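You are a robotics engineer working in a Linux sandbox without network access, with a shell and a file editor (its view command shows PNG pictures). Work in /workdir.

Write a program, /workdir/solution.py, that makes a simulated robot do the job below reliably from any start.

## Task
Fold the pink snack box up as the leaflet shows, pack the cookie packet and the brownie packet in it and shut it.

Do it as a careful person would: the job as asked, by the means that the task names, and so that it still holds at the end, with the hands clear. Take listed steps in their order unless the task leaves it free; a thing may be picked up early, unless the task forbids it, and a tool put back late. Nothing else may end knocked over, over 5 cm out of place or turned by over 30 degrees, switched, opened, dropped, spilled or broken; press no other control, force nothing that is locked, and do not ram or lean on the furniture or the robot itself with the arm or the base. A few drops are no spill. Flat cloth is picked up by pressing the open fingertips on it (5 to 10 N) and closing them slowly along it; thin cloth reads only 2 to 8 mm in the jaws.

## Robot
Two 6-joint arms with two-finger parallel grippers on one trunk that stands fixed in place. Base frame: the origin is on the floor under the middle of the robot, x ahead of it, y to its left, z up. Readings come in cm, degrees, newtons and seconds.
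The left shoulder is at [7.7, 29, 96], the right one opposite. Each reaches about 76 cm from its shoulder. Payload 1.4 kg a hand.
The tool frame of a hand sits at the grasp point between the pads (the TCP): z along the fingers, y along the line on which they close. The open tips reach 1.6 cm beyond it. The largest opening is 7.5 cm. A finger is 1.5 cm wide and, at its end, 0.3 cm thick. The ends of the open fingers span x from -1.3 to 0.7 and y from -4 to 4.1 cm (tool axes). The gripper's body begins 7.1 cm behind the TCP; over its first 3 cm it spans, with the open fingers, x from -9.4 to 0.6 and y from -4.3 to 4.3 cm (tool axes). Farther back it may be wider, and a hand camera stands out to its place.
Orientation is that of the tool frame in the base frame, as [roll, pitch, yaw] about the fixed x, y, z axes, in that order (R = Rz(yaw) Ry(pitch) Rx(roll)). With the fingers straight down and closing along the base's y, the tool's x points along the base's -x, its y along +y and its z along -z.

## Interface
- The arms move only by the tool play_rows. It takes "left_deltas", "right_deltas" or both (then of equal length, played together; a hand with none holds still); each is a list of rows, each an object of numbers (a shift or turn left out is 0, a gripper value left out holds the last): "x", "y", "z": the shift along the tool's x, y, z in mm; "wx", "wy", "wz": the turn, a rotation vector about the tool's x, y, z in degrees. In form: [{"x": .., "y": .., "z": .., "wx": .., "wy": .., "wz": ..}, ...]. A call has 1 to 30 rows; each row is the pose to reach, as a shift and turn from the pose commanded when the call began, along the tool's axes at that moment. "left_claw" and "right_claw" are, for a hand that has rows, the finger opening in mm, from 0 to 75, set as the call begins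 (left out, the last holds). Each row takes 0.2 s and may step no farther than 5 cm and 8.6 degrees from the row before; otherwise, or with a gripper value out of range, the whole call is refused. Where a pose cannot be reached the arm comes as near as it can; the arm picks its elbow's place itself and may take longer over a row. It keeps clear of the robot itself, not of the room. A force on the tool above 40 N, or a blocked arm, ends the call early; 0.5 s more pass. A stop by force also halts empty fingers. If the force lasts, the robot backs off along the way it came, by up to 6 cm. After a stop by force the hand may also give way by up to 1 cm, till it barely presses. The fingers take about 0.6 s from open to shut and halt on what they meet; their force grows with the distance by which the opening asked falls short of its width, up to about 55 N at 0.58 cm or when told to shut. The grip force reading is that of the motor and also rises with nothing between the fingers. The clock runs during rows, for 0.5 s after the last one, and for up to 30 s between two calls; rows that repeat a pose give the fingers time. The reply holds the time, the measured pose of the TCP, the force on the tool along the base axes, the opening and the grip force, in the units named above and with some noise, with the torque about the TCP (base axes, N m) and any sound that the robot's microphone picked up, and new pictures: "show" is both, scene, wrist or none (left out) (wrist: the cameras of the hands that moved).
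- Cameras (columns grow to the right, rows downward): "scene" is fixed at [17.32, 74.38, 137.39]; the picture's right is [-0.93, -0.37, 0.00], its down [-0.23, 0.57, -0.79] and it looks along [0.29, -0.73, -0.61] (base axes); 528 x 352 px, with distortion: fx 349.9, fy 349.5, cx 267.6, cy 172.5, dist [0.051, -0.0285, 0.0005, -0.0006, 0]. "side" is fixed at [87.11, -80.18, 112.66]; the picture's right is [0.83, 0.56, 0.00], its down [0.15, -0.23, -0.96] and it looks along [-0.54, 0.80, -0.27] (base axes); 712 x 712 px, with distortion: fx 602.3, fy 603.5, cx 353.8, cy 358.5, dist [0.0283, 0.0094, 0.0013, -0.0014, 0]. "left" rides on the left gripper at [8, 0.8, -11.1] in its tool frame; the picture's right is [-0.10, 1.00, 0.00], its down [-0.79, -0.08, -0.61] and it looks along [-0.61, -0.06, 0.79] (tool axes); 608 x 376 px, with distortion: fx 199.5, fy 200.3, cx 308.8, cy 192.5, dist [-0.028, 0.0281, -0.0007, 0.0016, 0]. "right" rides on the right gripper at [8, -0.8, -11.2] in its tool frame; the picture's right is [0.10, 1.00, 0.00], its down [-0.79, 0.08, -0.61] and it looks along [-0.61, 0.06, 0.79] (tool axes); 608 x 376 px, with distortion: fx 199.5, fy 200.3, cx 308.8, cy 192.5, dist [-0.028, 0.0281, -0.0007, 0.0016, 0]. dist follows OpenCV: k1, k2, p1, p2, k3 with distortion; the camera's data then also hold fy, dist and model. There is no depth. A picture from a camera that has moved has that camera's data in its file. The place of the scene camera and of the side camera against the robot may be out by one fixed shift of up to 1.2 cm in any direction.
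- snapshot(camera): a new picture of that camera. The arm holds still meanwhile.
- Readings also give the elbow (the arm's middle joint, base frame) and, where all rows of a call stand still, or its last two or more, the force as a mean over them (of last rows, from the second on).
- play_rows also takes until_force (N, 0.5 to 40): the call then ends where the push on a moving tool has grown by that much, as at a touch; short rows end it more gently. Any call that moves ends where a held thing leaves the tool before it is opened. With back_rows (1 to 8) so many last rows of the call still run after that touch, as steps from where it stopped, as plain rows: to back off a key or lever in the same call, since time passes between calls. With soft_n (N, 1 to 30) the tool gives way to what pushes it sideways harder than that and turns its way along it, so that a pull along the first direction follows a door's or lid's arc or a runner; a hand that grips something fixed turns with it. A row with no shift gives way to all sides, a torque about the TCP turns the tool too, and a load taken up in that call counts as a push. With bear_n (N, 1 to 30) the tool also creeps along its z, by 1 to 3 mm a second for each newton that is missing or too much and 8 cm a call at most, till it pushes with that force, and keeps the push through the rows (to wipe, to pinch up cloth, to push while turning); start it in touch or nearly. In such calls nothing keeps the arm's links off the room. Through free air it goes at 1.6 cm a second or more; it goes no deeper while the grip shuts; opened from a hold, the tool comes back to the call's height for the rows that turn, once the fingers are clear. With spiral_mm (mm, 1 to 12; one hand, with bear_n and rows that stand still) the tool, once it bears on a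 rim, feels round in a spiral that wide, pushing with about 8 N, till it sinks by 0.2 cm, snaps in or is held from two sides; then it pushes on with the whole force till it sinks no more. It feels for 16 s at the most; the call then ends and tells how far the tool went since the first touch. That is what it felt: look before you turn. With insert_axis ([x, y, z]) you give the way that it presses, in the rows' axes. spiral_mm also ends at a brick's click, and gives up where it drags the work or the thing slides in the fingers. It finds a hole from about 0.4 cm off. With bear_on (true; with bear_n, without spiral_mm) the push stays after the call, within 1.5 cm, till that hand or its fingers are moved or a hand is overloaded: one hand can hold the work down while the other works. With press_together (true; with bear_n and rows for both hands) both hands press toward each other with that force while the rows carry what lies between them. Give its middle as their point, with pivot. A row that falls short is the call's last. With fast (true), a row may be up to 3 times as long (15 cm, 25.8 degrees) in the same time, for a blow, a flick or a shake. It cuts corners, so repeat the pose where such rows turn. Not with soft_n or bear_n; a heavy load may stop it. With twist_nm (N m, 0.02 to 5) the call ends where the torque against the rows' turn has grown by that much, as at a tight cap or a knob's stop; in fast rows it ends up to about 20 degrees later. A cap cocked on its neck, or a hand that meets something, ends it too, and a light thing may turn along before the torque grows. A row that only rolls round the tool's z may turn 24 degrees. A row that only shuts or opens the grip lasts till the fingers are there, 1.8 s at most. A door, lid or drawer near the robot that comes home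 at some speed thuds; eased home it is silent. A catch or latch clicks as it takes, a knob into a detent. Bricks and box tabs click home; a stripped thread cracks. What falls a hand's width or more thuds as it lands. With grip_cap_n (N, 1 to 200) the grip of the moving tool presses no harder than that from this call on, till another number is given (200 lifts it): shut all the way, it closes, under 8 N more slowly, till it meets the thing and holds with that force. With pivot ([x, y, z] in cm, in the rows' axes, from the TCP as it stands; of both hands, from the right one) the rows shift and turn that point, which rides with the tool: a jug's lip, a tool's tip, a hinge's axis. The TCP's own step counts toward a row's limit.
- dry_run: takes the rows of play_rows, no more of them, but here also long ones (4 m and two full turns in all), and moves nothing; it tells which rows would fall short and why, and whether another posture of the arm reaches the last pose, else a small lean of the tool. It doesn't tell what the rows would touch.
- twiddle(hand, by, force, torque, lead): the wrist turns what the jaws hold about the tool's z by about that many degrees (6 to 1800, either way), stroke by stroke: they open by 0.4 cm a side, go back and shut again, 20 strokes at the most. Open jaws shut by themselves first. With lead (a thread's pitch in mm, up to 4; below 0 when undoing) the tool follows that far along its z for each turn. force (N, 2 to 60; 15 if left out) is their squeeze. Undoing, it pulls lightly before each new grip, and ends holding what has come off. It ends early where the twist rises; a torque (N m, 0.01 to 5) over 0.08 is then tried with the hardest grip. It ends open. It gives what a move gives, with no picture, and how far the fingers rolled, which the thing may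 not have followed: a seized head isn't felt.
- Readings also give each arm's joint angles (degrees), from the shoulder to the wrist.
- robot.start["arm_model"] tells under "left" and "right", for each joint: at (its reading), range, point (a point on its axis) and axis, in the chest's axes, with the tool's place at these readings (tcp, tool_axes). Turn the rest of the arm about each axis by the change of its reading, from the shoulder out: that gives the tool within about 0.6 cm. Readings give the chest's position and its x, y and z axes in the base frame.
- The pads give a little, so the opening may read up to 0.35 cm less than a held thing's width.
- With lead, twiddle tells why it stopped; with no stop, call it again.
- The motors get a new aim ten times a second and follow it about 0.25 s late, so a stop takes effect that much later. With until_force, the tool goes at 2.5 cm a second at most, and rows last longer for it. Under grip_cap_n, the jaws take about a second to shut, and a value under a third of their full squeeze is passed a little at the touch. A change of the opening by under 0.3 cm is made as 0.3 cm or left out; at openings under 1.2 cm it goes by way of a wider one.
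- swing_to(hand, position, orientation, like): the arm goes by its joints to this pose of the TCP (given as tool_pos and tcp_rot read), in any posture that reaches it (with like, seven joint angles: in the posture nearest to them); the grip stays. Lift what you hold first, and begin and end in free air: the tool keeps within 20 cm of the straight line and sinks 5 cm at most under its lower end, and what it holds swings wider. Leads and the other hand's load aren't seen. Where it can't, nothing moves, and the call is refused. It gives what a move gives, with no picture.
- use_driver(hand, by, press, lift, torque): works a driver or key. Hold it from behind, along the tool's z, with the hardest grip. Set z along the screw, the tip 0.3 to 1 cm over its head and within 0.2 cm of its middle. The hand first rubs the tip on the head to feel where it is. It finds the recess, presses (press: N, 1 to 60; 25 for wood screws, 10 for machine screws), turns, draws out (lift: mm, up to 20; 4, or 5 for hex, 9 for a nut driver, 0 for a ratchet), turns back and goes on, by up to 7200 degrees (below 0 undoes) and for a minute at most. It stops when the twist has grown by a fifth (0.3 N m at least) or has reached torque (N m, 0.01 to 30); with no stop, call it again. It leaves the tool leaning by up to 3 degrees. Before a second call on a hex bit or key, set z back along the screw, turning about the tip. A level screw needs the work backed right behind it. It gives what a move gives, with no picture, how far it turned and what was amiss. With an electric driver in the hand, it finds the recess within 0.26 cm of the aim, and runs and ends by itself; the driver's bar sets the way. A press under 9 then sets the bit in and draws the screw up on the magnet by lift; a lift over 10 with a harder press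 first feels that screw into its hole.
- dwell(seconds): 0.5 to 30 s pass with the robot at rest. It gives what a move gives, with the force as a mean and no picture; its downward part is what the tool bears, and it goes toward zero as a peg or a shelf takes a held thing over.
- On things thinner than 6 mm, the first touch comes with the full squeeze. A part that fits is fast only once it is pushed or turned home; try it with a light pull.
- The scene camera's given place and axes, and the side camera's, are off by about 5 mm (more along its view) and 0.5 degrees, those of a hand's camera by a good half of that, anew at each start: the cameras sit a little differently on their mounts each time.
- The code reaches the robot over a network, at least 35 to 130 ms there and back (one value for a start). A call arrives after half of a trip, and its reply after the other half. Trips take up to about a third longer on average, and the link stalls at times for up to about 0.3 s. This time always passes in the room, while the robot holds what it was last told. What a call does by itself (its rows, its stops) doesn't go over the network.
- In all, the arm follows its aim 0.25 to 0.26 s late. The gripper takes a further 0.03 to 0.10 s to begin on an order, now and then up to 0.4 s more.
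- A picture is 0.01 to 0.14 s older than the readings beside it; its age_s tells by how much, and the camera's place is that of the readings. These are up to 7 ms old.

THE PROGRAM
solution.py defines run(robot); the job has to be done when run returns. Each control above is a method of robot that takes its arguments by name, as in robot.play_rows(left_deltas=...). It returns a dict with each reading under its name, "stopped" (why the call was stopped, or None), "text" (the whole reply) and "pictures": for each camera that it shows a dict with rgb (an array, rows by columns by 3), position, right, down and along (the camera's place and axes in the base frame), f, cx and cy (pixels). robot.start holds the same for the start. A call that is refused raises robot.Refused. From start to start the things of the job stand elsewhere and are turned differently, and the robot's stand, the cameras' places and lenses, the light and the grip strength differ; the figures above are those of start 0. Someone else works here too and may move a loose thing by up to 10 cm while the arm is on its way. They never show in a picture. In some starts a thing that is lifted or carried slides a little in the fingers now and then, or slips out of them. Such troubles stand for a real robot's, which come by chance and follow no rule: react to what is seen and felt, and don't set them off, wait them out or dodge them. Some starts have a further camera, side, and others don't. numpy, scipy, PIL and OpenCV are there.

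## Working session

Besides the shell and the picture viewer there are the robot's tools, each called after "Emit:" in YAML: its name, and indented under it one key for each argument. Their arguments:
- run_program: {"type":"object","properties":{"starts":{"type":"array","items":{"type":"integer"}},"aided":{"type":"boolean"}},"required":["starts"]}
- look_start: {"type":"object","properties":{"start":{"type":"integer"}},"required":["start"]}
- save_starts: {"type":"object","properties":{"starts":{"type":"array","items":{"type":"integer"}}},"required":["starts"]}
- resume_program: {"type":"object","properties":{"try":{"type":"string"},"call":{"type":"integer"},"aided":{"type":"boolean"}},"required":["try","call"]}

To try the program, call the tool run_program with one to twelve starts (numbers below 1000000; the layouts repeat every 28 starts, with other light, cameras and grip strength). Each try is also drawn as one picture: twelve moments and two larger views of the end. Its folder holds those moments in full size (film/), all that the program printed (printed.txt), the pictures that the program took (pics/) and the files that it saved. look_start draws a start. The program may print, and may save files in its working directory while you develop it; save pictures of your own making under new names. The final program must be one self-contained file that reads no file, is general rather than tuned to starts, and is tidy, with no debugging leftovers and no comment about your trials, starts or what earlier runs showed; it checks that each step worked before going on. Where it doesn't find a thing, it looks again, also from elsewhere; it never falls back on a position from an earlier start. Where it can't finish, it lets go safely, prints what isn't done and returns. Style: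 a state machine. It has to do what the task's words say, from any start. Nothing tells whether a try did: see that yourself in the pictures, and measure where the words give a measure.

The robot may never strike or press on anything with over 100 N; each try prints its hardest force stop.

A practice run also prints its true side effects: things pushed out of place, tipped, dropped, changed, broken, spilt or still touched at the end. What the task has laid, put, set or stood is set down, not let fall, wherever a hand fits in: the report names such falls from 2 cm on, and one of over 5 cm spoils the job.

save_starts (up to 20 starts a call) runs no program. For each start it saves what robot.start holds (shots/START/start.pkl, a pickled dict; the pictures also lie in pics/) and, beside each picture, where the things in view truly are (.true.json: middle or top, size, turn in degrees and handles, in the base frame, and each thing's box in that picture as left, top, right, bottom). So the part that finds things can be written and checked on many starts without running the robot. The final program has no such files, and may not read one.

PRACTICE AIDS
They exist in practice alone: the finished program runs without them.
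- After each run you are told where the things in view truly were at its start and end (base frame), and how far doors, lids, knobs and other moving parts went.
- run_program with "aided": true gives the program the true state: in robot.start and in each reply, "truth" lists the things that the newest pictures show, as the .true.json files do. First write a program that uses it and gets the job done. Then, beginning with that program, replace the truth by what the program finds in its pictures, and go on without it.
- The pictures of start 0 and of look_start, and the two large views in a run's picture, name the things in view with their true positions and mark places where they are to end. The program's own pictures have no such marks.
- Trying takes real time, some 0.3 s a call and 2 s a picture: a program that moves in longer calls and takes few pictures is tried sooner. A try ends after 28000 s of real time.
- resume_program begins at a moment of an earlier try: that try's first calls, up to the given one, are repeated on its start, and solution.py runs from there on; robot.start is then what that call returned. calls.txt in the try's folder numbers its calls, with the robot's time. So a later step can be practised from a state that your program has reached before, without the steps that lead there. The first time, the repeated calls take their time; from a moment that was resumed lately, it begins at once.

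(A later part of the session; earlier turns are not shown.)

```bash
cd /workdir; sed -n 420,900p src/job.py
```

```text
        borne = np.r_[OUTLINE[0] @ (1, 1j), np.array([-8.5 - 7.5j, -11.8j, 8.5 - 7.5j]) * flat] * turn + middle
        return np.maximum.reduce([margin - table.at(table.to_board, P[:, low]).min(1), 1 - table.at(table.to_tall, P).min(1),
                                  2 * (table.edge + 0.5 - borne.real.min(1)), 0 * places[:, 0]])

    def places(self, yaw, slope, x, margin):
        """The box's place and others, how crowded each is and how ill it suits the hands: best at yaw + slope * y."""
        now = x[World.PLACE]
        goals = np.vstack([now, grid(np.arange(32, 55), np.arange(-2, 36), np.arange(-124, -70, 4))])
        goals[:, 2] += 360 * np.round((now[2] - goals[:, 2]) / 360)
        ahead, left, turn = goals.T
        reach = cdist(goals[:, :2], [base[:2] for base in BASE.values()]).max(1)
        faults = ((ahead - 41) / 5, np.maximum(38 - ahead, 0) / 1.5, np.maximum(reach - 50, 0) / 5, (left - 4) / 20,
                  ((turn - yaw - slope * left + 180) % 360 - 180) / 6)
        return goals, self.crowding(goals, x, margin), np.square(faults).sum(0) + np.abs((goals - now) / (30, 30, 60)).sum(1)

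    def way_to(self, yaw, slope, x=None, margin=1.2, worth=1.0):
        """The way to a free place that both hands reach well, if going there is worth while."""
        x = self.world.x if x is None else x
        goals, crowding, cost = self.places(yaw, slope, x, margin)
        cost += 6 * crowding
        cost[0] -= worth
        print('way', goals[0].round(), '->', goals[cost.argmin()].round(), cost[0].round(1), cost.min().round(1))  #D
        return self.way(goals[cost.argmin()], x)

    def way(self, goal, x):
        """Places that lead a box so folded from where it is to this goal, round what is in the way."""
        now, shifts = x[World.PLACE], grid(*[np.arange(-12, 13, 1.5)] * 2, [0])
        stages = span(0, 1, 1 / max(np.abs((goal - now) / (2, 2, 4)).max(), 1))
        layers = [now + s * (goal - now) + (shifts if 0 < s < 1 else np.zeros((1, 3))) for s in stages]
        chain, _ = cheapest([3 * self.crowding(places, x, 1.5) ** 2 for places in layers],
                            [(cdist(a[:, :2], b[:, :2]) / 3) ** 2 for a, b in zip(layers, layers[1:])])
        way = [places[i] for places, i in zip(layers, chain)][1:]
        if self.crowding(np.array(way), x, 1.2).max() > 0.5: print('crowded', self.crowding(np.array(way), x, 1.2).round(1))  #D
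        return way

    def is_at(self, place):
        return np.abs(place - self.world.x[World.PLACE]).max() < 0.5

    def pinches(self, name, depths, places, leans):
        """Ways to take a panel by its faces, as tool poses in the panel's frame."""
        k = NAMES.index(name)
        out = cross(AXIS[k], UP) * -1
        for r, v, lean, camera in itertools.product(depths, places, leans, (-1, 1)):
            z = -cos(lean) * out - sin(lean) * np.abs(AXIS[k])
            yield pose(aim(z, camera * cross(UP, z)), PIVOT[k] + r * out + v * np.abs(AXIS[k])), r, v, lean

    def take(self, side, name, G, depth=3.0):
        """Bring the open fingers so deep round this panel and shut them."""
        rig = self.rig
        step = lambda: Step(self.world.frames()[NAMES.index(name)] @ G, at=ORIGIN)
        rig.travel(side, step().back(depth + 3), PINCH_OPENING)
        self.look(side)
        rig.move({side: step().back(depth + 0.5)}, speed=5)
        rig.settle(side, 0.2)
        rig.move({side: step()}, speed=4)
        brief(rig, side, 'round')  #D
        self.shut_on(side, name)
        self.world.loosen(0.4, 2)
        self.world.expect(5.0, **{name: self.world.angle(name)})
        self.look(side)

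    def flat_place(self):
        """Where the box would lie with its front crease set down."""
        crease = apply(self.world.box(), (0, -HALF_Y, 0)) + HALF_Y * self.level()[:, 1]
        return np.array([*crease[:2], self.world.x[World.PLACE][2]])

    def tipped(self, place, tip, front, back=2.0):
        """The base tipped up about the front crease, or about the front wall's free edge where that is lower."""
        raised = max(tip - front, 0)
        shift = (HALF_Y * (cos(tip) - 1) + WALL * (cos(raised) - 1)) * np.array([-sin(place[2]), cos(place[2]), 0])
        return self.imagine(place + shift, (tip, 0, HALF_Y * sin(tip) + WALL * sin(raised)), front=front, back=back)

    def place_blank(self):
        """Drag the blank by its ear to the working place; take the ear so that it can also raise the front wall."""
        way = self.way_to(*FLAT_YAW)
        drag = [self.imagine(place) for place in way]
        ends = [(drag[:n], 1.5 + 6 * (1 - n / len(drag))) for n in sorted({math.ceil(len(drag) * s / 6) for s in range(1, 7)})]
        plans = []
        for ear, side in itertools.product(('ear_fL', 'ear_fR'), BASE):
            if self.world.angle(ear) < 35:
                continue
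            k, options, now = NAMES.index(ear), [], self.world.frames()
            tasks = [(states, cost, False) for states, cost in ends]
            if (ear, side) == ('ear_fL', 'left'):
                tasks.append((drag + [self.tipped(way[-1], LIFT_TIP, self.world.angle('front') - SAG)], 0, True))
            for (states, cost, raising), upright in itertools.product(tasks, (85, 65)):
                for x in states:
                    x[self.world.index(ear)] = upright
                last = states[-1] if raising else self.imagine(states[-1][World.PLACE], **{ear: EAR_REST})
                frames = [self.world.frames(x) for x in [last] + states[::-1][:3] + states[:-3:2]]
                for G, r, _, _ in self.pinches(ear, (4.3,), (-8.9,), range(-40, 31, 7)):
                    poses = [(F[k] @ G, 0.3, F) for F in frames] + [(now[k] @ G, PINCH_OPENING, now)]
                    poses += [(Step(F[k] @ G).back(5.5), 0, F) for F in (now, frames[0])[:2 - raising]]
                    options.append((cost + (85 - upright) / 100, poses, (ear, side, G, upright, raising, min(len(states), len(way)))))
            plans.append(self.choose(side, options, FAR_AWAY))
        (ear, side, G, upright, raising, count), cost = min(plans, key=lambda plan: plan[1])
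        print('place', ear, side, G[:3, 2], upright, raising, count, len(way), round(cost, 2))  #D
        self.park(OTHER[side])
        self.take(side, ear, G)
        self.carry([self.imagine(**{ear: a}) for a in span(self.world.angle(ear), upright, 10)])
        self.carry([self.imagine(place) for place in way[:count]], speed=7)
        self.world.loosen(0.5, 2)
        self.look(side)
        if raising:
            return 'prop_lid'
        self.carry([self.imagine(**{ear: a}) for a in span(upright, EAR_REST, 10)])
        self.let_go(side)
        self.world.expect(6.0, **{ear: EAR_REST - 2})
        self.world.loosen(0.5, 2)
        self.look(side)
        return 'lift_ear' if count == len(way) and self.world.angle('ear_fL') < 35 else 'place_blank'

    # ------------------------------------------------------------ front and back wall
    @staticmethod
    def fork(state, force):
        """The push of the right hand's open fingers round the lid's wing."""
        return Push(('wingR', 'lid'), (8.4, 18.5), state, force, 7.0)

    def prop_lid(self):
        """Tip the blank up by its ear, put a finger of the right hand under the lid and set the blank down on it."""
        rig, place, front = self.rig, self.flat_place(), self.world.angle('front')
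        under = self.fork(lambda a: self.tipped(place, a, front, 0), 0)
        both = self.fork(lambda a: self.imagine(place, ORIGIN, back=max(a, 2 * LOW_TIP)) if a > 0 else
                         self.tipped(place, *[max(-a, LOW_TIP)] * 2), 1.2)
        self.fork_axes = self.plan_push('right', both, (-80, -45, -LOW_TIP, 60, FORK_BEND))[0][2]
        prop = self.push_step(under, PROP_TIP, self.fork_axes)
        rig.travel('right', prop.moved(self.level() @ (6.5, 0, 0)), under.opening)
        self.carry([self.tipped(place, a, front - SAG, -2) for a in span(0, LIFT_TIP, 6)])
        rig.move({'right': prop}, speed=5)
        brief(rig, 'right', 'under')  #D
        self.carry([self.tipped(place, PROP_TIP, front)])
        self.carry([self.imagine(ear_fL=a) for a in span(self.world.angle('ear_fL'), 60, 8)])
        self.let_go('left')
        self.world.suppose(self.tipped(place, PROP_TIP - 1, front - 1), self.tipped(place, PROP_TIP + 2, front - 1))
        self.world.expect(6.0, ear_fL=58)
        self.world.expect(1.5, front=front - 1, back=1)
        self.world.loosen(0.5, 2, 2)
        self.survey('left', ('front', 'base'), [self.tipped(place, 0, front, 0)])
        need(self.world.x[World.TIP][0] > PROP_TIP / 2, 'the lid does not rest on the finger')
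        return 'raise_front' if front < 22 else 'raise_back'

    def raise_front(self):
        """With the front wall held flat, raise the rest of the blank nearly upright, so that their crease takes the bend."""
        rig, place, options = self.rig, self.flat_place(), []
        tilt = self.fork(lambda a: self.tipped(place, a, a, min(a / 8, 5)), 0.8)
        for u, top in itertools.product((-3, 0, 3), (88, 78, 68)):
            sweep = [self.world.frames(tilt.state(a)) for a in span(top, PROP_TIP, 8)]
            for R in hands((30, 50, 70, 90, 110), (75, 65, 55, 45), 30):
                step = placed(apply(sweep[0][1], (u, -8.6, CARD)), self.level() @ R, lowest(R))
                poses = [(step.pushing(-11 * UP), 0, sweep), (step.moved(3 * UP), 0, self.world.frames())]
                options.append(((88 - top) / 20 + (R[2, 2] + 1) * 2, poses, (step, top)))
        (step, top), _ = self.choose('left', options)
        self.press('left', step, 11, 3.5)
        push = self.pusher('right', tilt, span(PROP_TIP, top, 30), self.fork_axes)
        rig.move({'right': push(PROP_TIP + 2, top)}, speed=8, rest=6)
        brief(rig, 'right', f'tipped {top}')  #D
        rig.move({'right': push(top, PROP_TIP + 4)}, speed=9)
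        free = rig.arms['left'].goal.pushing(ORIGIN)
        rig.move({'left': [free, free.moved(self.level() @ (0, 0.4, 2.0))]}, speed=1.5)
        rig.move({'left': free.moved(self.level() @ (0, 1.5, 6.0)), 'right': self.push_step(tilt, LOW_TIP, self.fork_axes)}, speed=5)
        self.world.suppose(self.tipped(place, LOW_TIP, 0.47 * top), self.tipped(place, LOW_TIP + 3, 0.47 * top))
        self.world.expect(6.0, front=0.47 * top)
        self.world.loosen(0.7, 2.5, 1.5)
        self.survey('left', ('front', 'base'), [self.tipped(place, 0, 0.47 * top, 0), self.tipped(place, LOW_TIP, 0)])
        need(self.world.angle('front') > 22, 'the front wall has not risen')
        need(self.world.x[World.TIP][0] > LOW_TIP / 3, 'the lid has come off the finger')
        return 'raise_back'

    def hold_down(self, side, points, states, force, above=2.5):
        """Press on the best of these points of the flat card, clear of the box in all these states."""
        frames, options = [self.world.frames(x) for x in states], []
        for (n, point), R in itertools.product(enumerate(points), hands((-20, 0, 20, 45, 70, 90), (80, 70, 60, 50), 30)):
            step = placed(apply(frames[0][0], (*point, CARD)), self.level() @ R, lowest(R))
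            options.append(((R[2, 2] + 1) * 4 + 0.4 * n, [(step.pushing(-force * UP), 0, frames)], step))
        self.press(side, self.choose(side, options)[0], force, above)

    def raise_back(self):
        """With the base held down, raise the lid and the back wall."""
        rig, place = self.rig, self.flat_place()
        lift = self.fork(lambda a: self.imagine(tip=ORIGIN, back=a, lid=0, wingR=0), 1.5)
        self.hold_down('left', ((-4.5, -0.5), (-3, -0.5), (-5, -2)), [self.imagine(place, ORIGIN, back=a) for a in span(FORK_BEND + 3, 10, 8)], 12, 3)
        self.world.suppose(self.imagine(place))
        self.world.level()
        self.world.expect(4.0, back=1.5 * LOW_TIP)
        self.world.expect(2.0, lid=3, wingR=3)
        self.world.loosen(0.4, 1.5)
        self.look('left')
        push = self.pusher('right', lift, (2 * LOW_TIP, 55, 90, FORK_BEND), self.fork_axes)
        rig.move({'right': push(2 * LOW_TIP, FORK_BEND)}, speed=7)
        self.wait(5)
        brief(rig, 'right', 'forked')  #D
        rig.move({'right': push(FORK_BEND, 58)}, speed=8)
        rig.move({'right': rig.arms['right'].goal.moved(self.level() @ (6.5, 0, 1.5))}, speed=8)
        self.world.expect(6.0, back=62)
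        self.world.expect(2.5, lid=1, wingR=0)
        self.world.loosen(0.5, 3)
        self.unpress('left')
        self.survey('left', ('base', 'back', 'ear_bL'), [self.imagine(back=0)])
        need(self.world.angle('back') > 45, 'the back wall has not risen')
        return 'set_back'

    def set_back(self):
        """Push the lid far over the base, so that the back wall springs back to upright."""
        rig, first = self.rig, self.world.angle('back') - 7
        self.hold_down('left', FLAP_POINTS, [self.imagine(back=a) for a in span(first, BACK_BEND, 6)], 14)
        down = Push(('back', 'lid', 'wingR', 'ear_bR'), (5.5, ramp((first + 5, 118), (18.5, 10.0))),
                    lambda a: self.imagine(back=a, lid=0), ramp((70, 100, 118, 135, 150), (0.5, 1.8, 4.5, 7, 13)))
        push = self.pusher('right', down, span(first, BACK_BEND, 38))
        start = push(first, first)[0]
        rig.travel('right', start.back(ENTRY), 0)
        rig.move({'right': start}, speed=7)
        rig.move({'right': push(first, 125)}, speed=6)
        brief(rig, 'right', 'half')  #D
        rig.move({'right': push(125, BACK_BEND)}, speed=4)
        self.wait(9)
        brief(rig, 'right', 'held')  #D
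        rig.move({'right': push(BACK_BEND, 80)}, speed=8)
        self.world.expect(7.0, back=90)
        self.world.expect(3.0, lid=2)
        self.world.expect(8.0, ear_bL=-22, ear_bR=-22)
        self.world.loosen(0.5, 3)
        self.survey('right', ('front', 'back', 'ear_bR'), [self.imagine(back=first + 7)])
        need(self.world.angle('back') > 80, 'the back wall does not stay upright')
        return 'take_front'

    def hold(self, side, force=7.0):
        """Press the gripped box onto the table."""
        self.rig.move({side: self.rig.arms[side].goal.pushing(-force * UP)})

    def plan_grip(self, side, name, places, states, opening):
        """The best of the ways to take this wall from above, given states that the box is to go through; and its cost."""
        k, options = NAMES.index(name), []
        frames = [self.world.frames(x) for x in states]
        for G, _, v, lean in self.pinches(name, (4.0 if name == 'front' else 4.8,), places, [SIDE[side] * a for a in (15, 25, 35, 45)]):
            poses = [(F[k] @ G, opening, F) for F in frames] + [(frames[0][k] @ G @ pose(None, (0, 0, -5)), opening, frames[0])]
            options.append((((abs(lean) - 35) / 25) ** 2 + 0.1 * (5 - abs(v)), poses, G))
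        return self.choose(side, options)

    def take_front(self):
        """With the base held down, the right hand pushes the front wall upright with one finger and shuts on it."""
        rig, rest = self.rig, self.world.angle('front')
        upright = self.imagine(front=90)
        if not rig.arms['left'].goal.force.any():
            self.hold_down('left', FLAP_POINTS, [self.world.x, upright], 14)
        G = self.plan_grip('right', 'front', (4, 5), [upright], SCOOP_OPENING)[0]
        top = Step(self.world.frames(upright)[NAMES.index('front')] @ G, at=ORIGIN)

        def scoop(a, before=0.0, force=0.0):
            shift = (0, SCOOP_OPENING / 2 - WALL * cos(a) - CARD / 2 - before, min(WALL * sin(a) - 4.0, 0))
            return top.moved(self.level() @ shift).pushing(self.level() @ (0, force * sin(a), force * cos(a)))
        rig.travel('right', scoop(rest, 1.2).back(6.5), SCOOP_OPENING)
        self.look('right')
        top = Step(self.frames(front=90)[NAMES.index('front')] @ G, at=ORIGIN)
        rest = self.world.angle('front')
        rig.move({'right': scoop(rest, 1.0)}, speed=5)
        rig.move({'right': [scoop(a, 0, 3.0) for a in span(rest, 65, 5)]}, speed=3)
        brief(rig, 'right', 'scooped')  #D
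        self.shut_on('right', 'front')
        rig.move({'right': top})
        self.unpress('left')
        self.world.expect(3.0, front=90)
        self.world.loosen(0.4, 1.5)
        self.look('left', 'right')
        return 'fold_ears'

    # ------------------------------------------------------------ ears and side walls
    def slide(self, holder, way, *riders):
        """Slide the held box along this way; the riders keep their poses on it."""
        if self.is_at(way[-1]):
            return
        self.hold(holder, 0)
        self.carry([self.imagine(place) for place in way], speed=7, riders=riders)
        self.hold(holder)
        self.world.loosen(0.5, 2)
        self.look(holder, *riders)

    def make_room(self, side, plan, enough=2.0):
        """Give this hand's plan. Where it has trouble, the other hand first slides the box to a better place."""
        holder, (result, trouble) = OTHER[side], plan()
        if trouble < enough or self.grips.get(holder) not in ('front', 'outerL', 'outerR'):
            return result
        goals, crowding, cost = self.places(*WALL_YAW, self.world.x, 1.2)
        cost, tried, i = cost / 3 + 4 * crowding, [(trouble - 0.3, 0, result)], 0
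        while min(tried)[0] > enough and len(tried) < 9:
            cost += min(trouble, 5) * np.exp(-np.square((goals - goals[i]) / (5, 7, 11)).sum(1))
            i = cost.argmin()
            with self.supposing(self.imagine(goals[i])):
                result, trouble = plan()
                trouble = max(trouble, self.rig.trouble(holder, self.rig.arms[holder].pose(), 0.3, self.world.frames(), FAR_AWAY))
            tried.append((trouble + crowding[i] + 1e-3 * len(tried), i, result))
        print('room', *[f'{goals[i].round().astype(int)} {t:.1f}' for t, i, _ in tried])  #D
        _, i, result = min(tried)
        if i:
            self.park(side)
            self.slide(holder, self.way(goals[i], self.world.x))
        return result

    def fold_ear(self, side, ear, top, seconds):
        """Sweep an ear round far beyond square, so that it springs back to square."""
        rig, s = self.rig, SIGN[ear[-1]]
        point = ramp((40, 120), (s * 12.2, s * 12.8)), 8.3 * (1 if 'b' in ear else -1)
        push = Push((ear,), point, lambda a: self.imagine(**{ear: a}), 1.2, sway=(81, 92))
        first = self.world.angle(ear) - 15
        steps = self.pusher(side, push, span(first, top, 45))
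        rig.travel(side, steps(first, first)[0].back(ENTRY), 0)
        self.look(side)
        rig.move({side: steps(first, first)[0]}, speed=6)
        rig.move({side: steps(first, top)}, speed=6)
        brief(rig, side, 'swept')  #D
        self.wait(seconds)
        rig.move({side: steps(top, 70)}, speed=7, turn=40)
        self.world.expect(8.0, **{ear: 92})
        if 'b' in ear:
            self.world.expect(6.0, back=72)
        self.world.loosen(0.3, 1)
        self.survey(side, (ear,))
        brief(rig, side, 'rest')  #D

    def fold_ears(self):
        """While one hand holds the front wall, the other folds in the two ears on its side."""
        holder = next(iter(self.grips))
        side = OTHER[holder]
        for ear in ('ear_b' + side[0].upper(), 'ear_f' + side[0].upper()):
            for _ in range(2):
                if self.world.angle(ear) < EAR_DONE:
                    self.fold_ear(side, ear, 158, 4)
            need(self.world.angle(ear) > EAR_DONE - 5, 'an ear does not stay folded in')
        return 'hand_over' if side == 'left' else 'square_back'

    def hand_over(self):
        G = self.make_room('left', lambda: self.plan_grip('left', 'front', (-3, -4, -5), [self.world.x, self.rolled(1)], PINCH_OPENING))
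        self.take('left', 'front', G)
        self.hold('right', 0)
        self.let_go('right')
        self.hold('left')
        return 'fold_ears'

    def square_back(self):
        """Folding the ears leaves the back wall leaning out; push it upright again."""
        rig, first = self.rig, self.world.angle('back') - 6
        lean = Push(('lid', 'wingR'), (6.0, 17.5), lambda a: self.imagine(back=a, lid=0), ramp((80, 95), (0.4, 1.0)))
        push = self.pusher('right', lean, (first, 95))
        start = push(first, first)[0]
        rig.travel('right', start.back(ENTRY), 0)
        rig.move({'right': start}, speed=8)
        rig.move({'right': push(first, 95)}, speed=6, rest=5)
        brief(rig, 'right', 'squared')  #D
        rig.move({'right': push(95, 76)}, speed=4)
        brief(rig, 'right', 'left')  #D
        self.world.expect(2.5, back=86, lid=1)
        return 'fold_side'

    def rolled(self, s):
        """The box rolled about its other side's crease, so that the flap on this side is off the table."""
        other = {'outer' + ('L' if s > 0 else 'R'): ROLL} if self.world.angle('outer' + ('L' if s > 0 else 'R')) < 45 else {}
        return self.imagine(tip=(0, -s * ROLL, HALF_X * sin(ROLL)), **other)

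    def bent(self, name, angle):
        """The estimate with this flap bent so far; an inner wall shares the bend with its wall's top."""
        if name.startswith('inner'):
            top = min(0.75 * angle, 25 + 0.4 * angle, 65)
            return self.imagine(**{'outer' + name[-1]: 90, 'top' + name[-1]: top, name: angle - top})
        return self.imagine(**{name: angle})

    def roll_axes(self, roll, lean):
        """The tool axes that straddle a flap's crease, in the frame of the panel that carries it."""
        k = NAMES.index(roll.flap)
        along, out = np.abs(AXIS[k]), -cross(AXIS[k], UP)
        return rot(AXIS[k], -lean) @ aim(sin(roll.tilt) * along - cos(roll.tilt) * out, roll.camera * along)

    def rolling(self, roll, angle, force=0.0):
        """The step and opening at which one fingertip bends a flap so far while the other is behind its wall."""
        k, frames = NAMES.index(roll.flap), self.world.frames(self.bent(roll.flap, angle))
        inner = roll.flap.startswith('inner')
        wall, flap = frames[NAMES.index('outer' + roll.flap[-1] if inner else 'lid')], frames[k]
        lever = 3.8 if inner else np.interp(angle, (75, 120), (3.6, 3.0))
        point = PIVOT[k] + roll.place * np.abs(AXIS[k]) - lever * cross(AXIS[k], UP)
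        tip = apply(flap, point - (CARD / 2 + 0.45 * max(cos(angle), 0)) * UP)
        opening = max(apply(inv(wall), tip)[2], 0) + np.interp(angle, (100, 140, 180), (1.0, 0.3, 0.05))
        R = self.roll_axes(roll, np.interp(angle, (0, 80), (roll.lean, 0)))
        at = np.array([0, np.sign(R[2, 1]) * opening / 2, 1.6])
        return placed(tip, wall[:3, :3] @ R, at, force * flap[:3, 2]), opening

    def roll_poses(self, roll, angles, force):
        return [(*self.rolling(roll, a, force), self.world.frames(self.bent(roll.flap, a))) for a in angles]

    def roll_over(self, rolls, angles, force, lift=0.0):
        """Roll flaps over their creases and squeeze them against the panels that carry them."""
        rig = self.rig
        for angle in angles:
            steps, openings = zip(*(self.rolling(roll, angle, force) for roll in rolls.values()))
            rig.insist(dict(zip(rolls, steps)), claws=dict(zip(rolls, openings)), speed=4)
            for side in rolls: brief(rig, side, f'roll {angle}')  #D
        steps = {side: self.rolling(roll, 180)[0].moved(lift * UP) for side, roll in rolls.items()}
        rig.insist(steps, claws=dict.fromkeys(rolls, 0), speed=1.5, rest=3, grip_cap_n=20)
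        for side in rolls: brief(rig, side, 'shut')  #D

    def fold_side(self):
        """Push a side flap upright, roll its inner wall over the ears and squeeze it home."""
        rig, holder = self.rig, next(iter(self.grips))
        side = OTHER[holder]
        s, S = SIDE[side], side[0].upper()
        outer, inner = 'outer' + S, 'inner' + S
        flap = Push((inner,), (s * 18.4, 0), lambda a: self.imagine(**{outer: a}), 1.4)

        def raising(roll, lean, a, loaded=False):
            R = rot((0, -s, 0), 90) @ self.roll_axes(roll, np.interp(a, (20, 90), (lean, roll.lean)))
            return self.push_step(flap._replace(point=(s * 18.4, roll.place)), a, R, loaded)

        def beside(roll, lean):
            return raising(roll, lean, 20).moved(self.level() @ (s * 3.3, 0, 0.6))

        def plan():
            options = []
            for tilt, v, lean in itertools.product((22, 30, 38, 46), (0, -1), (50, 40, 32)):
                roll = Roll(inner, v, tilt, -1, 22)
                with self.supposing(self.imagine(goal)):
                    poses = [(*p, rig.arms[holder].balls()) for p in self.roll_poses(roll, (0, 50, 110, 175), 3.5)]
                poses += [(raising(roll, lean, a).T, 0, self.frames(**{outer: a})) for a in (20, 55)]
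                poses += [(beside(roll, lean).back(distance), 0, self.world.frames()) for distance in (0, 2)]
                options.append((tilt / 100 - 0.1 * v + (50 - lean) / 40, poses, (roll, lean)))
            return self.choose(side, options)
        goal = self.way_to(*WALL_YAW, self.imagine(**{outer: 90}), 2.5)[-1] if side == 'right' else None
        roll, lean = self.make_room(side, plan)
        print('side', roll, lean)  #D
        rig.travel(side, beside(roll, lean).back(2), 0)
        self.look(side)
        flat = self.world.x.copy()
        self.hold(holder, 0)
        way_under = [beside(roll, lean), raising(roll, lean, 20)]
        self.carry([self.rolled(s)])
        rig.move({side: way_under}, speed=5)
        brief(rig, side, 'under')  #D
        self.carry([flat])
        self.hold(holder, 8)
        rig.move({side: [raising(roll, lean, a, True) for a in span(20, 88, 7)]}, speed=6)
        brief(rig, side, 'outer')  #D
        if side == 'right':
            self.world.expect(4.0, outerR=86)
            self.world.expect(3.0, topR=2, innerR=2)
            self.slide(holder, self.way(goal, self.world.x), side)
        rig.clicks = 0
        self.roll_over({side: roll}, WALL_KEYS, 3.3, 0.7)
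        self.world.suppose(self.bent(inner, 180))
        self.grips[side] = outer
        self.home = rig.arms[side].goal.pushing(ORIGIN)
        return 'lock_side'

    def lock_side(self):
        """Squeeze the inner wall home and draw it down, so that its tabs click into their slots."""
        rig, (holder, side) = self.rig, self.grips
        home, S = self.home, side[0].upper()

        def squeeze(path, force, opening=0):
            rig.insist({side: path}, claws={side: opening}, speed=2, rest=3, grip_cap_n=force)
            brief(rig, side, f'lock {force}')  #D
        for attempt, (grip, pull) in enumerate(((6, 11), (10, 16), (4, 9))):
            if attempt:
                squeeze(home.moved(-0.9 * UP), 25)
                squeeze(home, 25, 1.8)
            if rig.clicks < 2:
                squeeze(home, 200 if rig.arms[side].opening > 1.1 else 25)
            if rig.clicks < 2:
                squeeze([home.pushing(-3 * UP), home.moved(-0.7 * UP).pushing(-pull * UP)], grip)
            if rig.clicks >= 2:
                break
        squeeze(home.moved(-0.7 * UP), 30)
        need(rig.clicks >= 2, 'the tabs of a side wall have not clicked home')
        squeeze(home.moved(-0.5 * UP), 200, 2.6)
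        self.locked.append(S)
        self.world.expect(0.2, **{n + S: angle for n, angle in LOCKED.items()})
        self.world.expect(2.0 if side == 'right' else 0.2, front=88.5, back=88.5)
        self.world.loosen(0.4, 1.5)
        squeeze(home, 200)
        self.hold(holder, 0)
        self.let_go(holder, back=7)
        self.hold(side)
        return 'fold_side' if side == 'right' else 'place_box'

    def place_box(self):
        """Slide the open box by its left wall to where it is to be packed and shut."""
```

```bash
cd /workdir; sed -n 899,1379p src/job.py
```

```text
    def place_box(self):
        """Slide the open box by its left wall to where it is to be packed and shut."""
        loose, ways = [name for name in SNACKS if not self.packed(name)], []
        for margin in (2.5, 5, 8, 11) if loose else (1.2,):
            way = self.way_to(*LID_YAW, margin=margin, worth=1 if self.grips else 3)
            with self.supposing(self.imagine(way[-1])):
                cost = max((self.plan_snack(name)[1] for name in loose), default=0)
            ways.append((cost + margin / 10, way))
            if cost < 2:
                break
        self.mind_snacks(*filter(self.packed, SNACKS))
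        way, inside = min(ways, key=operator.itemgetter(0))[1], {n: self.in_box(n) for n in SNACKS if n not in loose}
        if not self.is_at(way[-1]):
            self.park('right')
            if not self.grips:
                states = [self.imagine(place) for place in (self.world.x[World.PLACE], way[-1])]
                self.take('left', 'outerL', self.plan_grip('left', 'outerL', (-2, 0), states, PINCH_OPENING)[0])
            self.slide('left', way)
        if self.grips:
            self.hold('left', 0)
            self.let_go('left', back=7)
            self.world.loosen(0.4, 1.5)
            self.look('left')
        self.snacks.update({name: self.world.box() @ T for name, T in inside.items()})
        return 'take_snack' if loose else 'fold_wings'

    # ------------------------------------------------------------ packing
    def mind_snacks(self, *others):
        """Keep the arms clear of the packets, but for these."""
        self.rig.things = np.vstack([NO_BALLS] + [carried(T, SNACK_BALLS) for n, T in self.snacks.items() if n not in others])

    def in_box(self, name):
        return inv(self.world.box()) @ self.snacks[name]

    def packed(self, name):
        """Whether this packet lies in one half of the box."""
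        T = self.in_box(name)
        return 1.9 < abs(T[0, 3]) < 5.8 and abs(T[1, 3]) < 2.5 and abs(T[1, 1]) > 0.92

    def lying(self, T):
        """This pose of a packet at the height of what it lies on."""
        x, y, _ = np.abs(apply(inv(self.world.box()), T[:3, 3]))
        on_board = not self.rig.table or self.rig.table.at(self.rig.table.to_board, T[None, :3, 3])[0] < 0
        floor = CARD if x < HALF_X and y < HALF_Y else BOARD * on_board
        return pose(T[:3, :3], (*T[:2, 3], self.world.x[World.TABLE] + floor + SNACK_MIDDLE))

    def spot(self, name, view):
        """Seek a packet in this view near where it was last seen; tells whether it shows."""
        T, share = self.world.locate([view], name, self.snacks[name], 17, 0.34, range(-90, 90, 12))
        if share > 0.3:
            T, share = self.world.locate([view], name, self.lying(T), 8.5, 0.15, range(-9, 10, 3))
            self.snacks[name] = T
        spotted(self, name, view, T, share)  #D
        return share > 0.3

    def find_snack(self, name):
        """Look for a packet all over the table, with the fixed camera and then from above with the hands'."""
        table = pose(None, (48, -5, self.world.x[World.TABLE] + SNACK_MIDDLE))
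        for camera, point in (('scene', None), ('right', (45, -15)), ('left', (42, 15)), ('right', (55, -35)), ('right', (32, -5))):
            self.park(*(side for side in BASE if side != camera))
            if point:
                self.vantage(camera, np.array([(*point, table[2, 3])]))
            T, share = self.world.locate([self.rig.view(camera)], name, table, 42, 0.45, range(0, 180, 12))
            if share > 0.3:
                self.snacks[name] = self.lying(T)
                return
        raise Setback(f'the {name} packet is not to be seen')

    def plan_snack(self, name):
        """The hand, its pose on this packet and in the box, with which the packet is easiest to pack."""
        frames, box, plans = self.world.frames(), self.world.box(), []
        halves = [-np.sign(self.in_box(n)[0, 3]) for n in SNACKS if n != name and self.packed(n)] or (1, -1)
        self.mind_snacks(*SNACKS)
        for side in BASE:
            options = []
            for half, end, tilt, roll in itertools.product(halves, (0, 180), (30, 37, 44), (0, -8, 8)):
                G = placed(ORIGIN, aim((0, sin(tilt), -cos(tilt)), (0, -1, 0)), PAD).T
                grip = pose(rot(UP, end) @ rot((0, 1, 0), roll)) @ G
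                slot = pose(rot((0, 1, 0), -9 * half), (3.25 * half, 0.3, CARD + SNACK_MIDDLE + 0.45))
                poses = [(pose(None, rise * UP) @ T, opening, frames) for rise in (0, 7)
                         for T, opening in ((self.snacks[name] @ grip, 7.0), (box @ slot @ G, 5.4))]
                options.append((abs(roll) / 10 + tilt / 100 + 0.4 * (side == 'left'), poses, (side, grip, G, slot)))
            plans.append(self.choose(side, options, arm_balls(OTHER[side], PARK[OTHER[side]], 7.5)))
        self.mind_snacks(name)
        return min(plans, key=operator.itemgetter(1))

    def take_snack(self):
        """Take the next packet gently across its width, looking for it on the way down."""
        if all(map(self.packed, SNACKS)):
            return 'place_box'
        rig, name = self.rig, next(n for n in SNACKS if not self.packed(n))
        side, grip, G, slot = self.plan_snack(name)[0]
        arm, above = rig.arms[side], lambda height: Step(self.snacks[name] @ grip, at=PAD).moved(height * UP)
        self.park(OTHER[side])
        for height, allowed in ((7.0, 3.0), (3.0, 1.2)):
            rig.travel(side, above(height), 7.5)
            before = self.snacks[name]
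            if not self.spot(name, rig.view(side)) and height > 5:
                self.find_snack(name)
                return 'take_snack'
            if np.abs(apply(before, SNACK_BALLS[:, :3]) - apply(self.snacks[name], SNACK_BALLS[:, :3])).max() > allowed:
                return 'take_snack'
        rig.move({side: above(2.6)}, speed=4)
        rig.settle(side, 0.15)
        rig.move({side: above(0)}, speed=4)
        brief(rig, side, 'down')  #D
        rig.move({}, claws={side: 0}, rest=5, grip_cap_n=SNACK_GRIP)
        brief(rig, side, 'grip')  #D
        if arm.opening < 4 or arm.opening > 6:
            rig.insist({}, claws={side: 7.5}, grip_cap_n=200)
        rig.insist({side: above(7)}, speed=6)
        arm.load = carried(inv(G), SNACK_BALLS)
        self.cargo = Cargo(side, name, G, slot, above(0))
        return 'put_snack'

    def set_down(self, side, step):
        """Lower the held packet to this step, let it go and rise."""
        rig, arm = self.rig, self.rig.arms[side]
        rig.insist({side: step}, speed=4, rest=2)
        brief(rig, side, 'set')  #D
        rig.insist({}, claws={side: arm.opening + 0.8}, rest=3, grip_cap_n=200)
        arm.load, self.cargo = NO_BALLS, None
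        rig.insist({side: step.moved(7 * UP)}, speed=5)

    def put_snack(self):
        """Carry the packet into its half of the box and set it down."""
        rig, (side, name, G, slot, _) = self.rig, self.cargo
        arm, above = rig.arms[side], lambda height: Step(self.world.box() @ slot @ G, at=PAD).moved(height * UP)
        if 4 < arm.opening < 6:
            rig.travel(side, above(6.5))
        if 4 < arm.opening < 6:
            self.world.loosen(0.2, 0.7)
            self.look(side)
            held = arm.pose() @ inv(G)
            seen, share = self.world.locate(self.views, name, held, 9, 0.15, (0,))
            spotted(self, name, self.views[0], seen, share)  #D
            slid = (inv(held) @ seen)[1, 3] * (share > 0.35)
            print('slid', slid)  #D
            G = pose(None, (0, -slid, 0)) @ G
            rig.move({side: above(6)}, speed=4)
            rig.settle(side, 0.15)
            self.set_down(side, above(0))
            self.snacks[name] = self.lying(self.world.box() @ pose(None, slot[:3, 3]))
        arm.load, self.cargo = NO_BALLS, None
        self.world.loosen(0.4, 1.5)
        self.survey(side, ('base',))
        if not self.spot(name, self.views[0]):
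            self.find_snack(name)
        for other in SNACKS:
            if other != name and self.packed(other):
                self.spot(other, self.views[0])
        self.mind_snacks(*filter(self.packed, SNACKS))
        return 'take_snack'

    # ------------------------------------------------------------ the lid's flaps
    def through(self, **angles):
        """States that lead from the present one to these angles."""
        end = self.imagine(**angles)
        return [self.world.x + s * (end - self.world.x) for s in span(0, 1, 8 / max(np.abs(end - self.world.x).max(), 8))[1:]]

    def hand_at(self, side, x):
        """The balls of a gripping arm in this state of the box."""
        return arm_balls(side, self.world.frames(x)[NAMES.index(self.grips[side])] @ self.grip_pose(side), 0.3)

    def pinch_poses(self, name, G, states, others):
        k, frames = NAMES.index(name), [self.world.frames(x) for x in states]
        poses = [(F[k] @ G, 0.3, F, other) for F, other in zip(frames, others)]
        return poses[::-1] + [(frames[0][k] @ G @ pose(None, (0, 0, -d)), PINCH_OPENING, frames[0], others[0]) for d in (0, 4)]

    def fold_wings(self):
        """Both hands take the lid's wings by their faces and turn them far beyond square, one after the other."""
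        self.world.expect(2.5, **{n: self.world.angle(n) for n in ('lid', 'tuck', 'wingL', 'wingR')})
        self.park('right')
        tops = {}
        for side in BASE:
            name, options = 'wing' + side[0].upper(), []
            for top in WING_BENDS:
                states = [self.imagine(**{**WING_ASIDE, name: a}) for a in (self.world.angle(name), 50, 95, top)]
                others = [self.hand_at(OTHER[side], x) + (0, 0, 0, 2) if self.grips else FAR_AWAY for x in states]
                for G, _, v, lean in self.pinches(name, (3.7,), (19.0, 20.2), range(30, 67, 6)):
                    options.append((lean / 200 + v / 20 - top / 12, self.pinch_poses(name, G, states, others), (G, top)))
            G, tops[name] = self.choose(side, options)[0]
            self.take(side, name, G)
        print(tops)  #D
        rests = {name: SPRING_BACK * top for name, top in tops.items()}
        for name, top in tops.items():
            self.carry(self.through(**{**WING_ASIDE, name: top}), speed=8, turn=35)
            self.wait(10)
        self.carry(self.through(**rests), speed=8, turn=35)
        self.let_go('left', 'right')
        self.world.expect(4.0, **{name: rest - 4 for name, rest in rests.items()})
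        self.world.loosen(0.5, 2)
        return 'crease_wings'

    def crease_wings(self):
        """Both hands roll the wings on and squeeze them against the lid, so that they spring back to square."""
        rig, rolls = self.rig, {}
        for side in BASE:
            name, options = 'wing' + side[0].upper(), []
            for v, tilt, camera in itertools.product((17.5, 19.0), range(-20, -66, -9), (-1, 1)):
                roll = Roll(name, v, tilt, camera, 0)
                poses = self.roll_poses(roll, (self.world.angle(name) - 15, 100, 175), 2)
                poses.insert(0, (poses[0][0].back(3), *poses[0][1:]))
                if side == 'left':
                    poses.append((*poses[-1][:2], self.frames(wingL=175, tuck=TUCK_BEND)))
                options.append((-tilt / 100, poses, roll))
            rolls[side] = self.choose(side, options)[0]
        print(rolls)  #D
        before = lambda roll: self.rolling(roll, self.world.angle(roll.flap) - 12)
        for side, roll in rolls.items():
            step, opening = before(roll)
            rig.travel(side, step.back(3), opening)
        self.look('left', 'right')
        if min(map(self.world.angle, WING_ASIDE)) < WING_READY and self.visits['fold_wings'] < 2:
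            return 'fold_wings'
        rig.move({side: before(roll)[0] for side, roll in rolls.items()}, speed=4)
        for side in rolls:
            rig.settle(side, 0.2)
        self.roll_over(rolls, WING_KEYS, 1.5)
        self.world.expect(2.0, wingL=175, wingR=175)
        self.grips = dict.fromkeys(BASE, 'lid')
        self.wait(2)
        need(all(arm.opening > 0.3 for arm in rig.arms.values()), 'a wing has not been squeezed')
        self.unroll('right', rolls['right'])
        self.roll = tuple(rolls['left'])
        return 'fold_tuck'

    def unroll(self, side, roll):
        """Let a squeezed wing spring back, and take the hand away."""
        step, opening = self.rolling(roll, 130)
        self.rig.insist({side: step}, claws={side: opening}, speed=4, grip_cap_n=200)
        step = self.rolling(roll, 80)[0].moved(1.5 * self.world.frames()[NAMES.index('lid')][:3, 2])
        self.rig.insist({side: step}, claws={side: WIDE_OPENING}, speed=4)
        self.let_go(side, opening=WIDE_OPENING, back=3.5)
        brief(self.rig, side, 'unrolled')  #D
        self.world.expect(5.0, **{roll.flap: 95})
        self.world.loosen(0.4, 1.5)

    def fold_tuck(self):
        """The left hand holds the lid while the right hand turns the tuck flap over."""
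        rig, options, k = self.rig, [], NAMES.index('lid')
        for first, last in itertools.product((25, 15, 5), (0, -8, -15)):
            states = [self.imagine(lid=first + s * (last - first), tuck=s * TUCK_BEND) for s in (0, 0.35, 0.7, 1)]
            others = [self.hand_at('left', x) for x in states]
            cost = max(rig.trouble('left', F[k] @ self.grip_pose('left'), 0.3, F, FAR_AWAY) for F in map(self.world.frames, states))
            for G, _, _, _ in self.pinches('tuck', (3.8,), (-3, 0, 3), range(0, 61, 12)):
                options.append((cost + first / 100 - last / 30, self.pinch_poses('tuck', G, states, others), (G, first, last)))
        G, first, last = self.choose('right', options)[0]
        print('tuck', G[:3, 2:].T, first, last)  #D
        self.carry(self.through(lid=first))
        self.world.expect(3.0, lid=first - 2)
        self.world.loosen(0.4, 1.5)
        self.take('right', 'tuck', G)
        self.carry(self.through(lid=last, tuck=TUCK_BEND), speed=8, turn=35)
        self.wait(1)
        self.carry(self.through(lid=8, tuck=SPRING_BACK * TUCK_BEND), speed=8, turn=35)
        self.let_go('right')
        self.unroll('left', Roll(*self.roll))
        self.world.expect(4.0, lid=5, tuck=SPRING_BACK * TUCK_BEND)
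        self.survey('left', ('front', 'outerL', 'wingL'))
        return 'lower_lid'

    # ------------------------------------------------------------ closing
    def hold_ridge(self, states, force):
        """Hold the box down by the top of its left wall, with the fingers leaning away from the lid."""
        frames, options = [self.world.frames(x) for x in states], []
        for v, lean, tilt, camera in itertools.product((-2, 0), (32, 40, 48), (-15, 0, 15, 30), (-1, 1)):
            R = rot((1, 0, 0), tilt) @ aim((sin(lean), 0, -cos(lean)), (0, camera, 0))
            step = self.step((-8.7, v, WALL + CARD), R, lowest(R))
            options.append((lean / 30 + abs(tilt) / 40, [(step.moved(0.2 * UP).pushing(-force * UP), 0, frames)], step))
        step = self.choose('left', options)[0]
        held = inv(self.world.box()) @ step.T
        self.rig.travel('left', step.moved(2.5 * UP), 0)
        self.look('left')
        self.press('left', Step(self.world.box() @ held, at=step.at), force, 1.2)

    def closing(self, lid, tuck):
        """The box with its lid so far shut; the side walls push the wings in on the way."""
        return self.imagine(lid=lid, tuck=tuck)

    def lower_lid(self):
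        """Push the lid down so far that it stays half shut, with its wings inside."""
        rig, first, tuck = self.rig, self.world.angle('lid') - 7, self.world.angle('tuck')
        self.hold_ridge([self.closing(a, tuck) for a in span(first + 7, 85, 10)], 14)
        push = self.pusher('right', Push(('lid',), (4.0, 20.5), lambda a: self.closing(a, tuck), 1.5), span(first, LID_BEND, 45))
        start = push(first, first)[0]
        rig.travel('right', start.back(ENTRY), 0)
        rig.move({'right': start}, speed=7)
        rig.move({'right': push(first, LID_BEND)}, speed=6, rest=5)
        brief(rig, 'right', 'down')  #D
        rig.move({'right': push(LID_BEND, 38)}, speed=7)
        brief(rig, 'right', 'off')  #D
        return self.check_lid(50, tuck)

    def check_lid(self, lid, tuck):
        """See from the side how far the lid is shut, and go on from there."""
        rest = max(self.world.angle('tuck') if lid < 80 else 0, 65)
        others = [self.closing(a, b) for a, b in ((90, 90), (72, 90), (72, rest), (50, rest), (25, rest), (5, rest))]
        self.world.suppose(self.closing(lid, tuck))
        self.world.expect(5.0, lid=lid, tuck=tuck)
        self.world.expect(3.0, wingL=self.world.angle('wingL'), wingR=self.world.angle('wingR'))
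        self.world.loosen(0.3, 1.5)
        self.survey('right', ('tuck', 'wingR', 'front'), others, 0.55)
        lid, tuck = self.world.angle('lid'), self.world.angle('tuck')
        print('lid seen', round(lid), round(tuck))  #D
        return 'finish' if lid > LID_SHUT else 'tuck_in'

    def straddle(self, R, place, lid, tuck, opening, force=0.0):
        """The step with the near fingertip on the tuck flap and the far one over the lid, which it follows."""
        frames, R = self.world.frames(self.closing(lid, tuck)), self.level() @ R
        flap, top = frames[NAMES.index('tuck')], frames[NAMES.index('lid')]
        near = -np.sign(R[:, 1] @ self.level()[:, 1])
        at = (0.7 * np.clip(R[:, 0] @ flap[:3, 2] / 0.15, -1, 1), near * opening / 2, 1.6)
        return placed(apply(flap, (place, 23.45 + TUCK_TOUCH, 0)), R, np.array(at), force * flap[:3, 2] + np.interp(lid, (48, 58), (0, 2.8)) * top[:3, 2] * (force > 0))

    def tuck_in(self):
        """Lead the tuck flap in behind the front wall with one finger and press the lid home with the other."""
        rig, lid, tuck = self.rig, self.world.angle('lid'), self.world.angle('tuck')
        start = min(lid, 54)
        way = [(lid, tuck - 25, 0), (lid, tuck, 0)] + [(a, b, 0.07 * (b - tuck + 7)) for a, b in (
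            ((lid + start) / 2 + 1, 85), (start + 3, 104), (58, TUCK_LEAD), (68, TUCK_LEAD), (76, TUCK_LEAD - 5))]

        def pressing(R, place, angle, force):
            frames, R = self.world.frames(self.closing(angle, 90)), self.level() @ R
            top, far = frames[NAMES.index('lid')], np.sign(R[:, 1] @ self.level()[:, 1])
            at = (0.7 * np.clip(R[:, 0] @ top[:3, 2] / 0.15, -1, 1), far * PRESS_OPENING / 2, 1.6)
            return placed(apply(top, (place, 23.45 - TUCK_TOUCH, 0)), R, np.array(at), force * top[:3, 2])
        options = []
        for dip, lean, camera, place in itertools.product((58, 66, 50), (0, 12, 24), (-1, 1), (0.5, 3)):
            R = rot((1, 0, 0), 90 - dip) @ aim((-sin(lean), 0, -cos(lean)), (camera, 0, 0))
            poses = [(self.straddle(R, place, a, b, LEAD_OPENING, f), LEAD_OPENING, self.world.frames(self.closing(a, b))) for a, b, f in way[::2]]
            poses.append((pressing(R, place, 90, 5), PRESS_OPENING, self.world.frames(self.closing(90, 90))))
            options.append((abs(dip - 58) / 25 + lean / 40 + place / 20, poses, (R, place)))
        R, place = self.choose('right', options)[0]
        print('lead', R[:, 2], R[:, 0], place)  #D
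        lead = lambda a, b, force: self.straddle(R, place, a, b, LEAD_OPENING, force)
        rig.travel('right', lead(*way[0]).back(2), LEAD_OPENING)
        self.look('right')
        rig.move({'right': lead(*way[0])}, speed=4)
        rig.settle('right', 0.15)
        for key in way[1:]:
            rig.move({'right': lead(*key)}, speed=3)
            brief(rig, 'right', f'lead {key[0]:.0f} {key[1]:.0f}')  #D
        for angle, force in ((78, 2.5), (85, 3.5), (92, 6)):
            rig.insist({'right': pressing(R, place, angle, force)}, claws={'right': PRESS_OPENING}, speed=3)
            brief(rig, 'right', f'lid {angle}')  #D
        self.wait(5)
        rig.move({'right': [pressing(R, place, a, 0) for a in (88, 70)]}, speed=4)
        self.wait(1)
        brief(rig, 'right', 'off')  #D
        return self.check_lid(89, 90)

    def finish(self):
        self.unpress('left')
        self.park('left', 'right')
        self.wait(10)  #D
        return None

    # ------------------------------------------------------------ after a setback
    def withdraw(self):
        """Let go of the box and take both hands away from it."""
        rig = self.rig
        rig.insist({side: arm.goal.pushing(ORIGIN) for side, arm in rig.arms.items()})
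        for side, arm in rig.arms.items():
            if self.grips.get(side, 'lid') != 'lid':
                self.let_go(side)
            elif not len(arm.load) and rig.room(arm.balls(), self.world.frames(), FAR_AWAY).min() < 1.5:
                self.let_go(side, opening=max(arm.opening, WIDE_OPENING) * (arm.opening > 0.1))
        self.grips = {}
        self.world.level()
        self.park(*BASE)

    def take_stock(self):
        """Let go, look at the box afresh and go on with the first thing that is still to be done."""
        world = self.world
        self.withdraw()
        if not self.rig.table:
            return 'begin'
        inside = {name: self.in_box(name) for name in SNACKS if self.packed(name)}
        fixed = [n + S for n in LOCKED for S in self.locked] + ['front', 'back'] * bool(self.locked)
        worked = ('lid', 'tuck', 'wing') if len(self.locked) == 2 else ('front', 'back', 'ear', 'outer')
        loose = [n for n in HINGES if n not in fixed and (n.startswith(worked) or abs(world.angle(n)) > 8)]
        world.expect(10.0, **{n: min(world.angle(n), 95) for n in loose})
        world.loosen(2.0, 6)
        if self.look('scene', least=0, shift=np.inf) < 0.6:
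            world.loosen(2.0, 6)
            self.look('scene', otherwise=[world.hunt(self.views, 30, 90)], least=0, shift=np.inf)
        for side in ('right', 'left'):
            if not len(self.rig.arms[side].load):
                world.expect(5.0, **{n: world.angle(n) for n in loose})
                world.loosen(0.5, 2)
                self.survey(side, ('base', 'front', 'back'), least=0.55)
                self.park(side)
        self.snacks.update({name: world.box() @ T for name, T in inside.items()})
        return self.next_step()

    def next_step(self):
        angle = self.world.angle
        print('stock', {n: round(angle(n)) for n in HINGES if abs(angle(n)) > 5})  #D
        if self.cargo:
            return 'put_snack'
        if len(self.locked) == 2:
            wings = min(map(angle, WING_ASIDE))
            if angle('lid') > 30:
                return 'finish' if angle('lid') > LID_SHUT else 'lower_lid'
            return 'place_box' if wings < WING_READY else 'crease_wings' if min(wings, angle('tuck') + 35) < 80 else 'lower_lid'
        if self.locked:
            self.take('right', 'outerR', self.plan_grip('right', 'outerR', (-2, 0), [self.world.x, self.rolled(-1)], PINCH_OPENING)[0])
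            self.hold('right')
            return 'fold_side'
        if angle('back') < 45:
            return 'place_blank' if max(angle('ear_fL'), angle('ear_fR')) > 35 else 'lift_ear'
        return 'set_back' if angle('back') < 82 and max(angle('ear_bL'), angle('ear_bR')) < 45 else 'take_front'

    def give_up(self):
        """Set down what is held, take the hands away and say what is left to do."""
        angle = self.world.angle
        left = {'the walls are not folded up and locked': len(self.locked) < 2,
                **{f'the {n} packet is not in the box': n not in self.snacks or not self.packed(n) for n in SNACKS},
                'the lid is not shut': angle('lid') < LID_SHUT}
        print('Not done:', '; '.join(what for what, undone in left.items() if undone) or 'the last check')
        with contextlib.suppress(Setback, self.rig.robot.Refused):
            if self.cargo:
                self.rig.travel(self.cargo.side, self.cargo.source.moved(6 * UP))
                self.set_down(self.cargo.side, self.cargo.source)
            self.withdraw()
        return None

    def advance(self, state):
        """Carry out one state and give the next. A setback leads to taking stock, too many of them to giving up."""
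        self.visits[state] += 1
        if self.visits[state] > MOST_VISITS.get(state, 4):
            return 'give_up'
        try:
            return getattr(self, state)()
        except (Setback, self.rig.robot.Refused, ValueError, TypeError, IndexError) as why:
            if not isinstance(why, (Setback, self.rig.robot.Refused)): import traceback; print(traceback.format_exc())  #D
            print(f'Setback in {state}: {why}')
            return 'take_stock'


MOST_VISITS = {'take_stock': 10, 'take_snack': 12, 'put_snack': 7, 'place_box': 7, 'fold_ears': 8, 'place_blank': 6, 'lift_ear': 6}
LID_SHUT = 86.0
FLAT_YAW, WALL_YAW, LID_YAW = (-108, 0), (-99, 0.4), (-90, 0.55)
LID_BEND = 80.0
TUCK_LEAD = 115.0
TUCK_TOUCH = 2.5
LEAD_OPENING = 3.4
PRESS_OPENING = 5.5
EAR_OPENING = 5.0
EAR_REST = 62.0
EAR_DONE = 80.0
FLAP_POINTS = ((-12, 1.5), (-15.5, 1.5), (-17.5, 1.5))
PINCH_OPENING = 2.6
SCOOP_OPENING = 4.5
WIDE_OPENING = 6.5
SAG = 4.0
ENTRY = 5.0
LIFT_TIP = 17.0
LOW_TIP = 8.0
BACK_BEND = 172.0
FORK_BEND = 118.0
PROP_TIP = 11.0
ROLL = 10.0
WING_BENDS = (138, 133, 128, 122)
WING_ASIDE = {'wingL': 33.0, 'wingR': 15.0}
TUCK_BEND = 108.0
WING_READY = 62.0
SPRING_BACK = 0.59
SNACK_GRIP = 4.0
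PAD = np.array([0.0, 0.0, 1.1])
LOCKED = {'outer': 90, 'top': 84, 'inner': 96, 'ear_f': 90, 'ear_b': 90}
SIGN = {'R': 1, 'L': -1}
SIDE = {'right': 1, 'left': -1}
CAMERAS = ('scene', 'left', 'right')
FAR_AWAY = np.array([[0.0, 0.0, 0.0, 1.0]])
PARK = {'left': pose(aim(heading(0, 80), heading(0, 170)), (31, 42, 97)),
        'right': pose(aim(heading(15, 80), heading(15, 170)), (31, -26, 97))}
PUSH_AXES = hands(range(0, 360, 22), (12, 25, 40, 55), 30) + hands(range(0, 360, 45), (70,), 30)
WALL_KEYS = (25, 50, 75, 100, 122, 140)
WING_KEYS = (82, 100, 122, 140)
```

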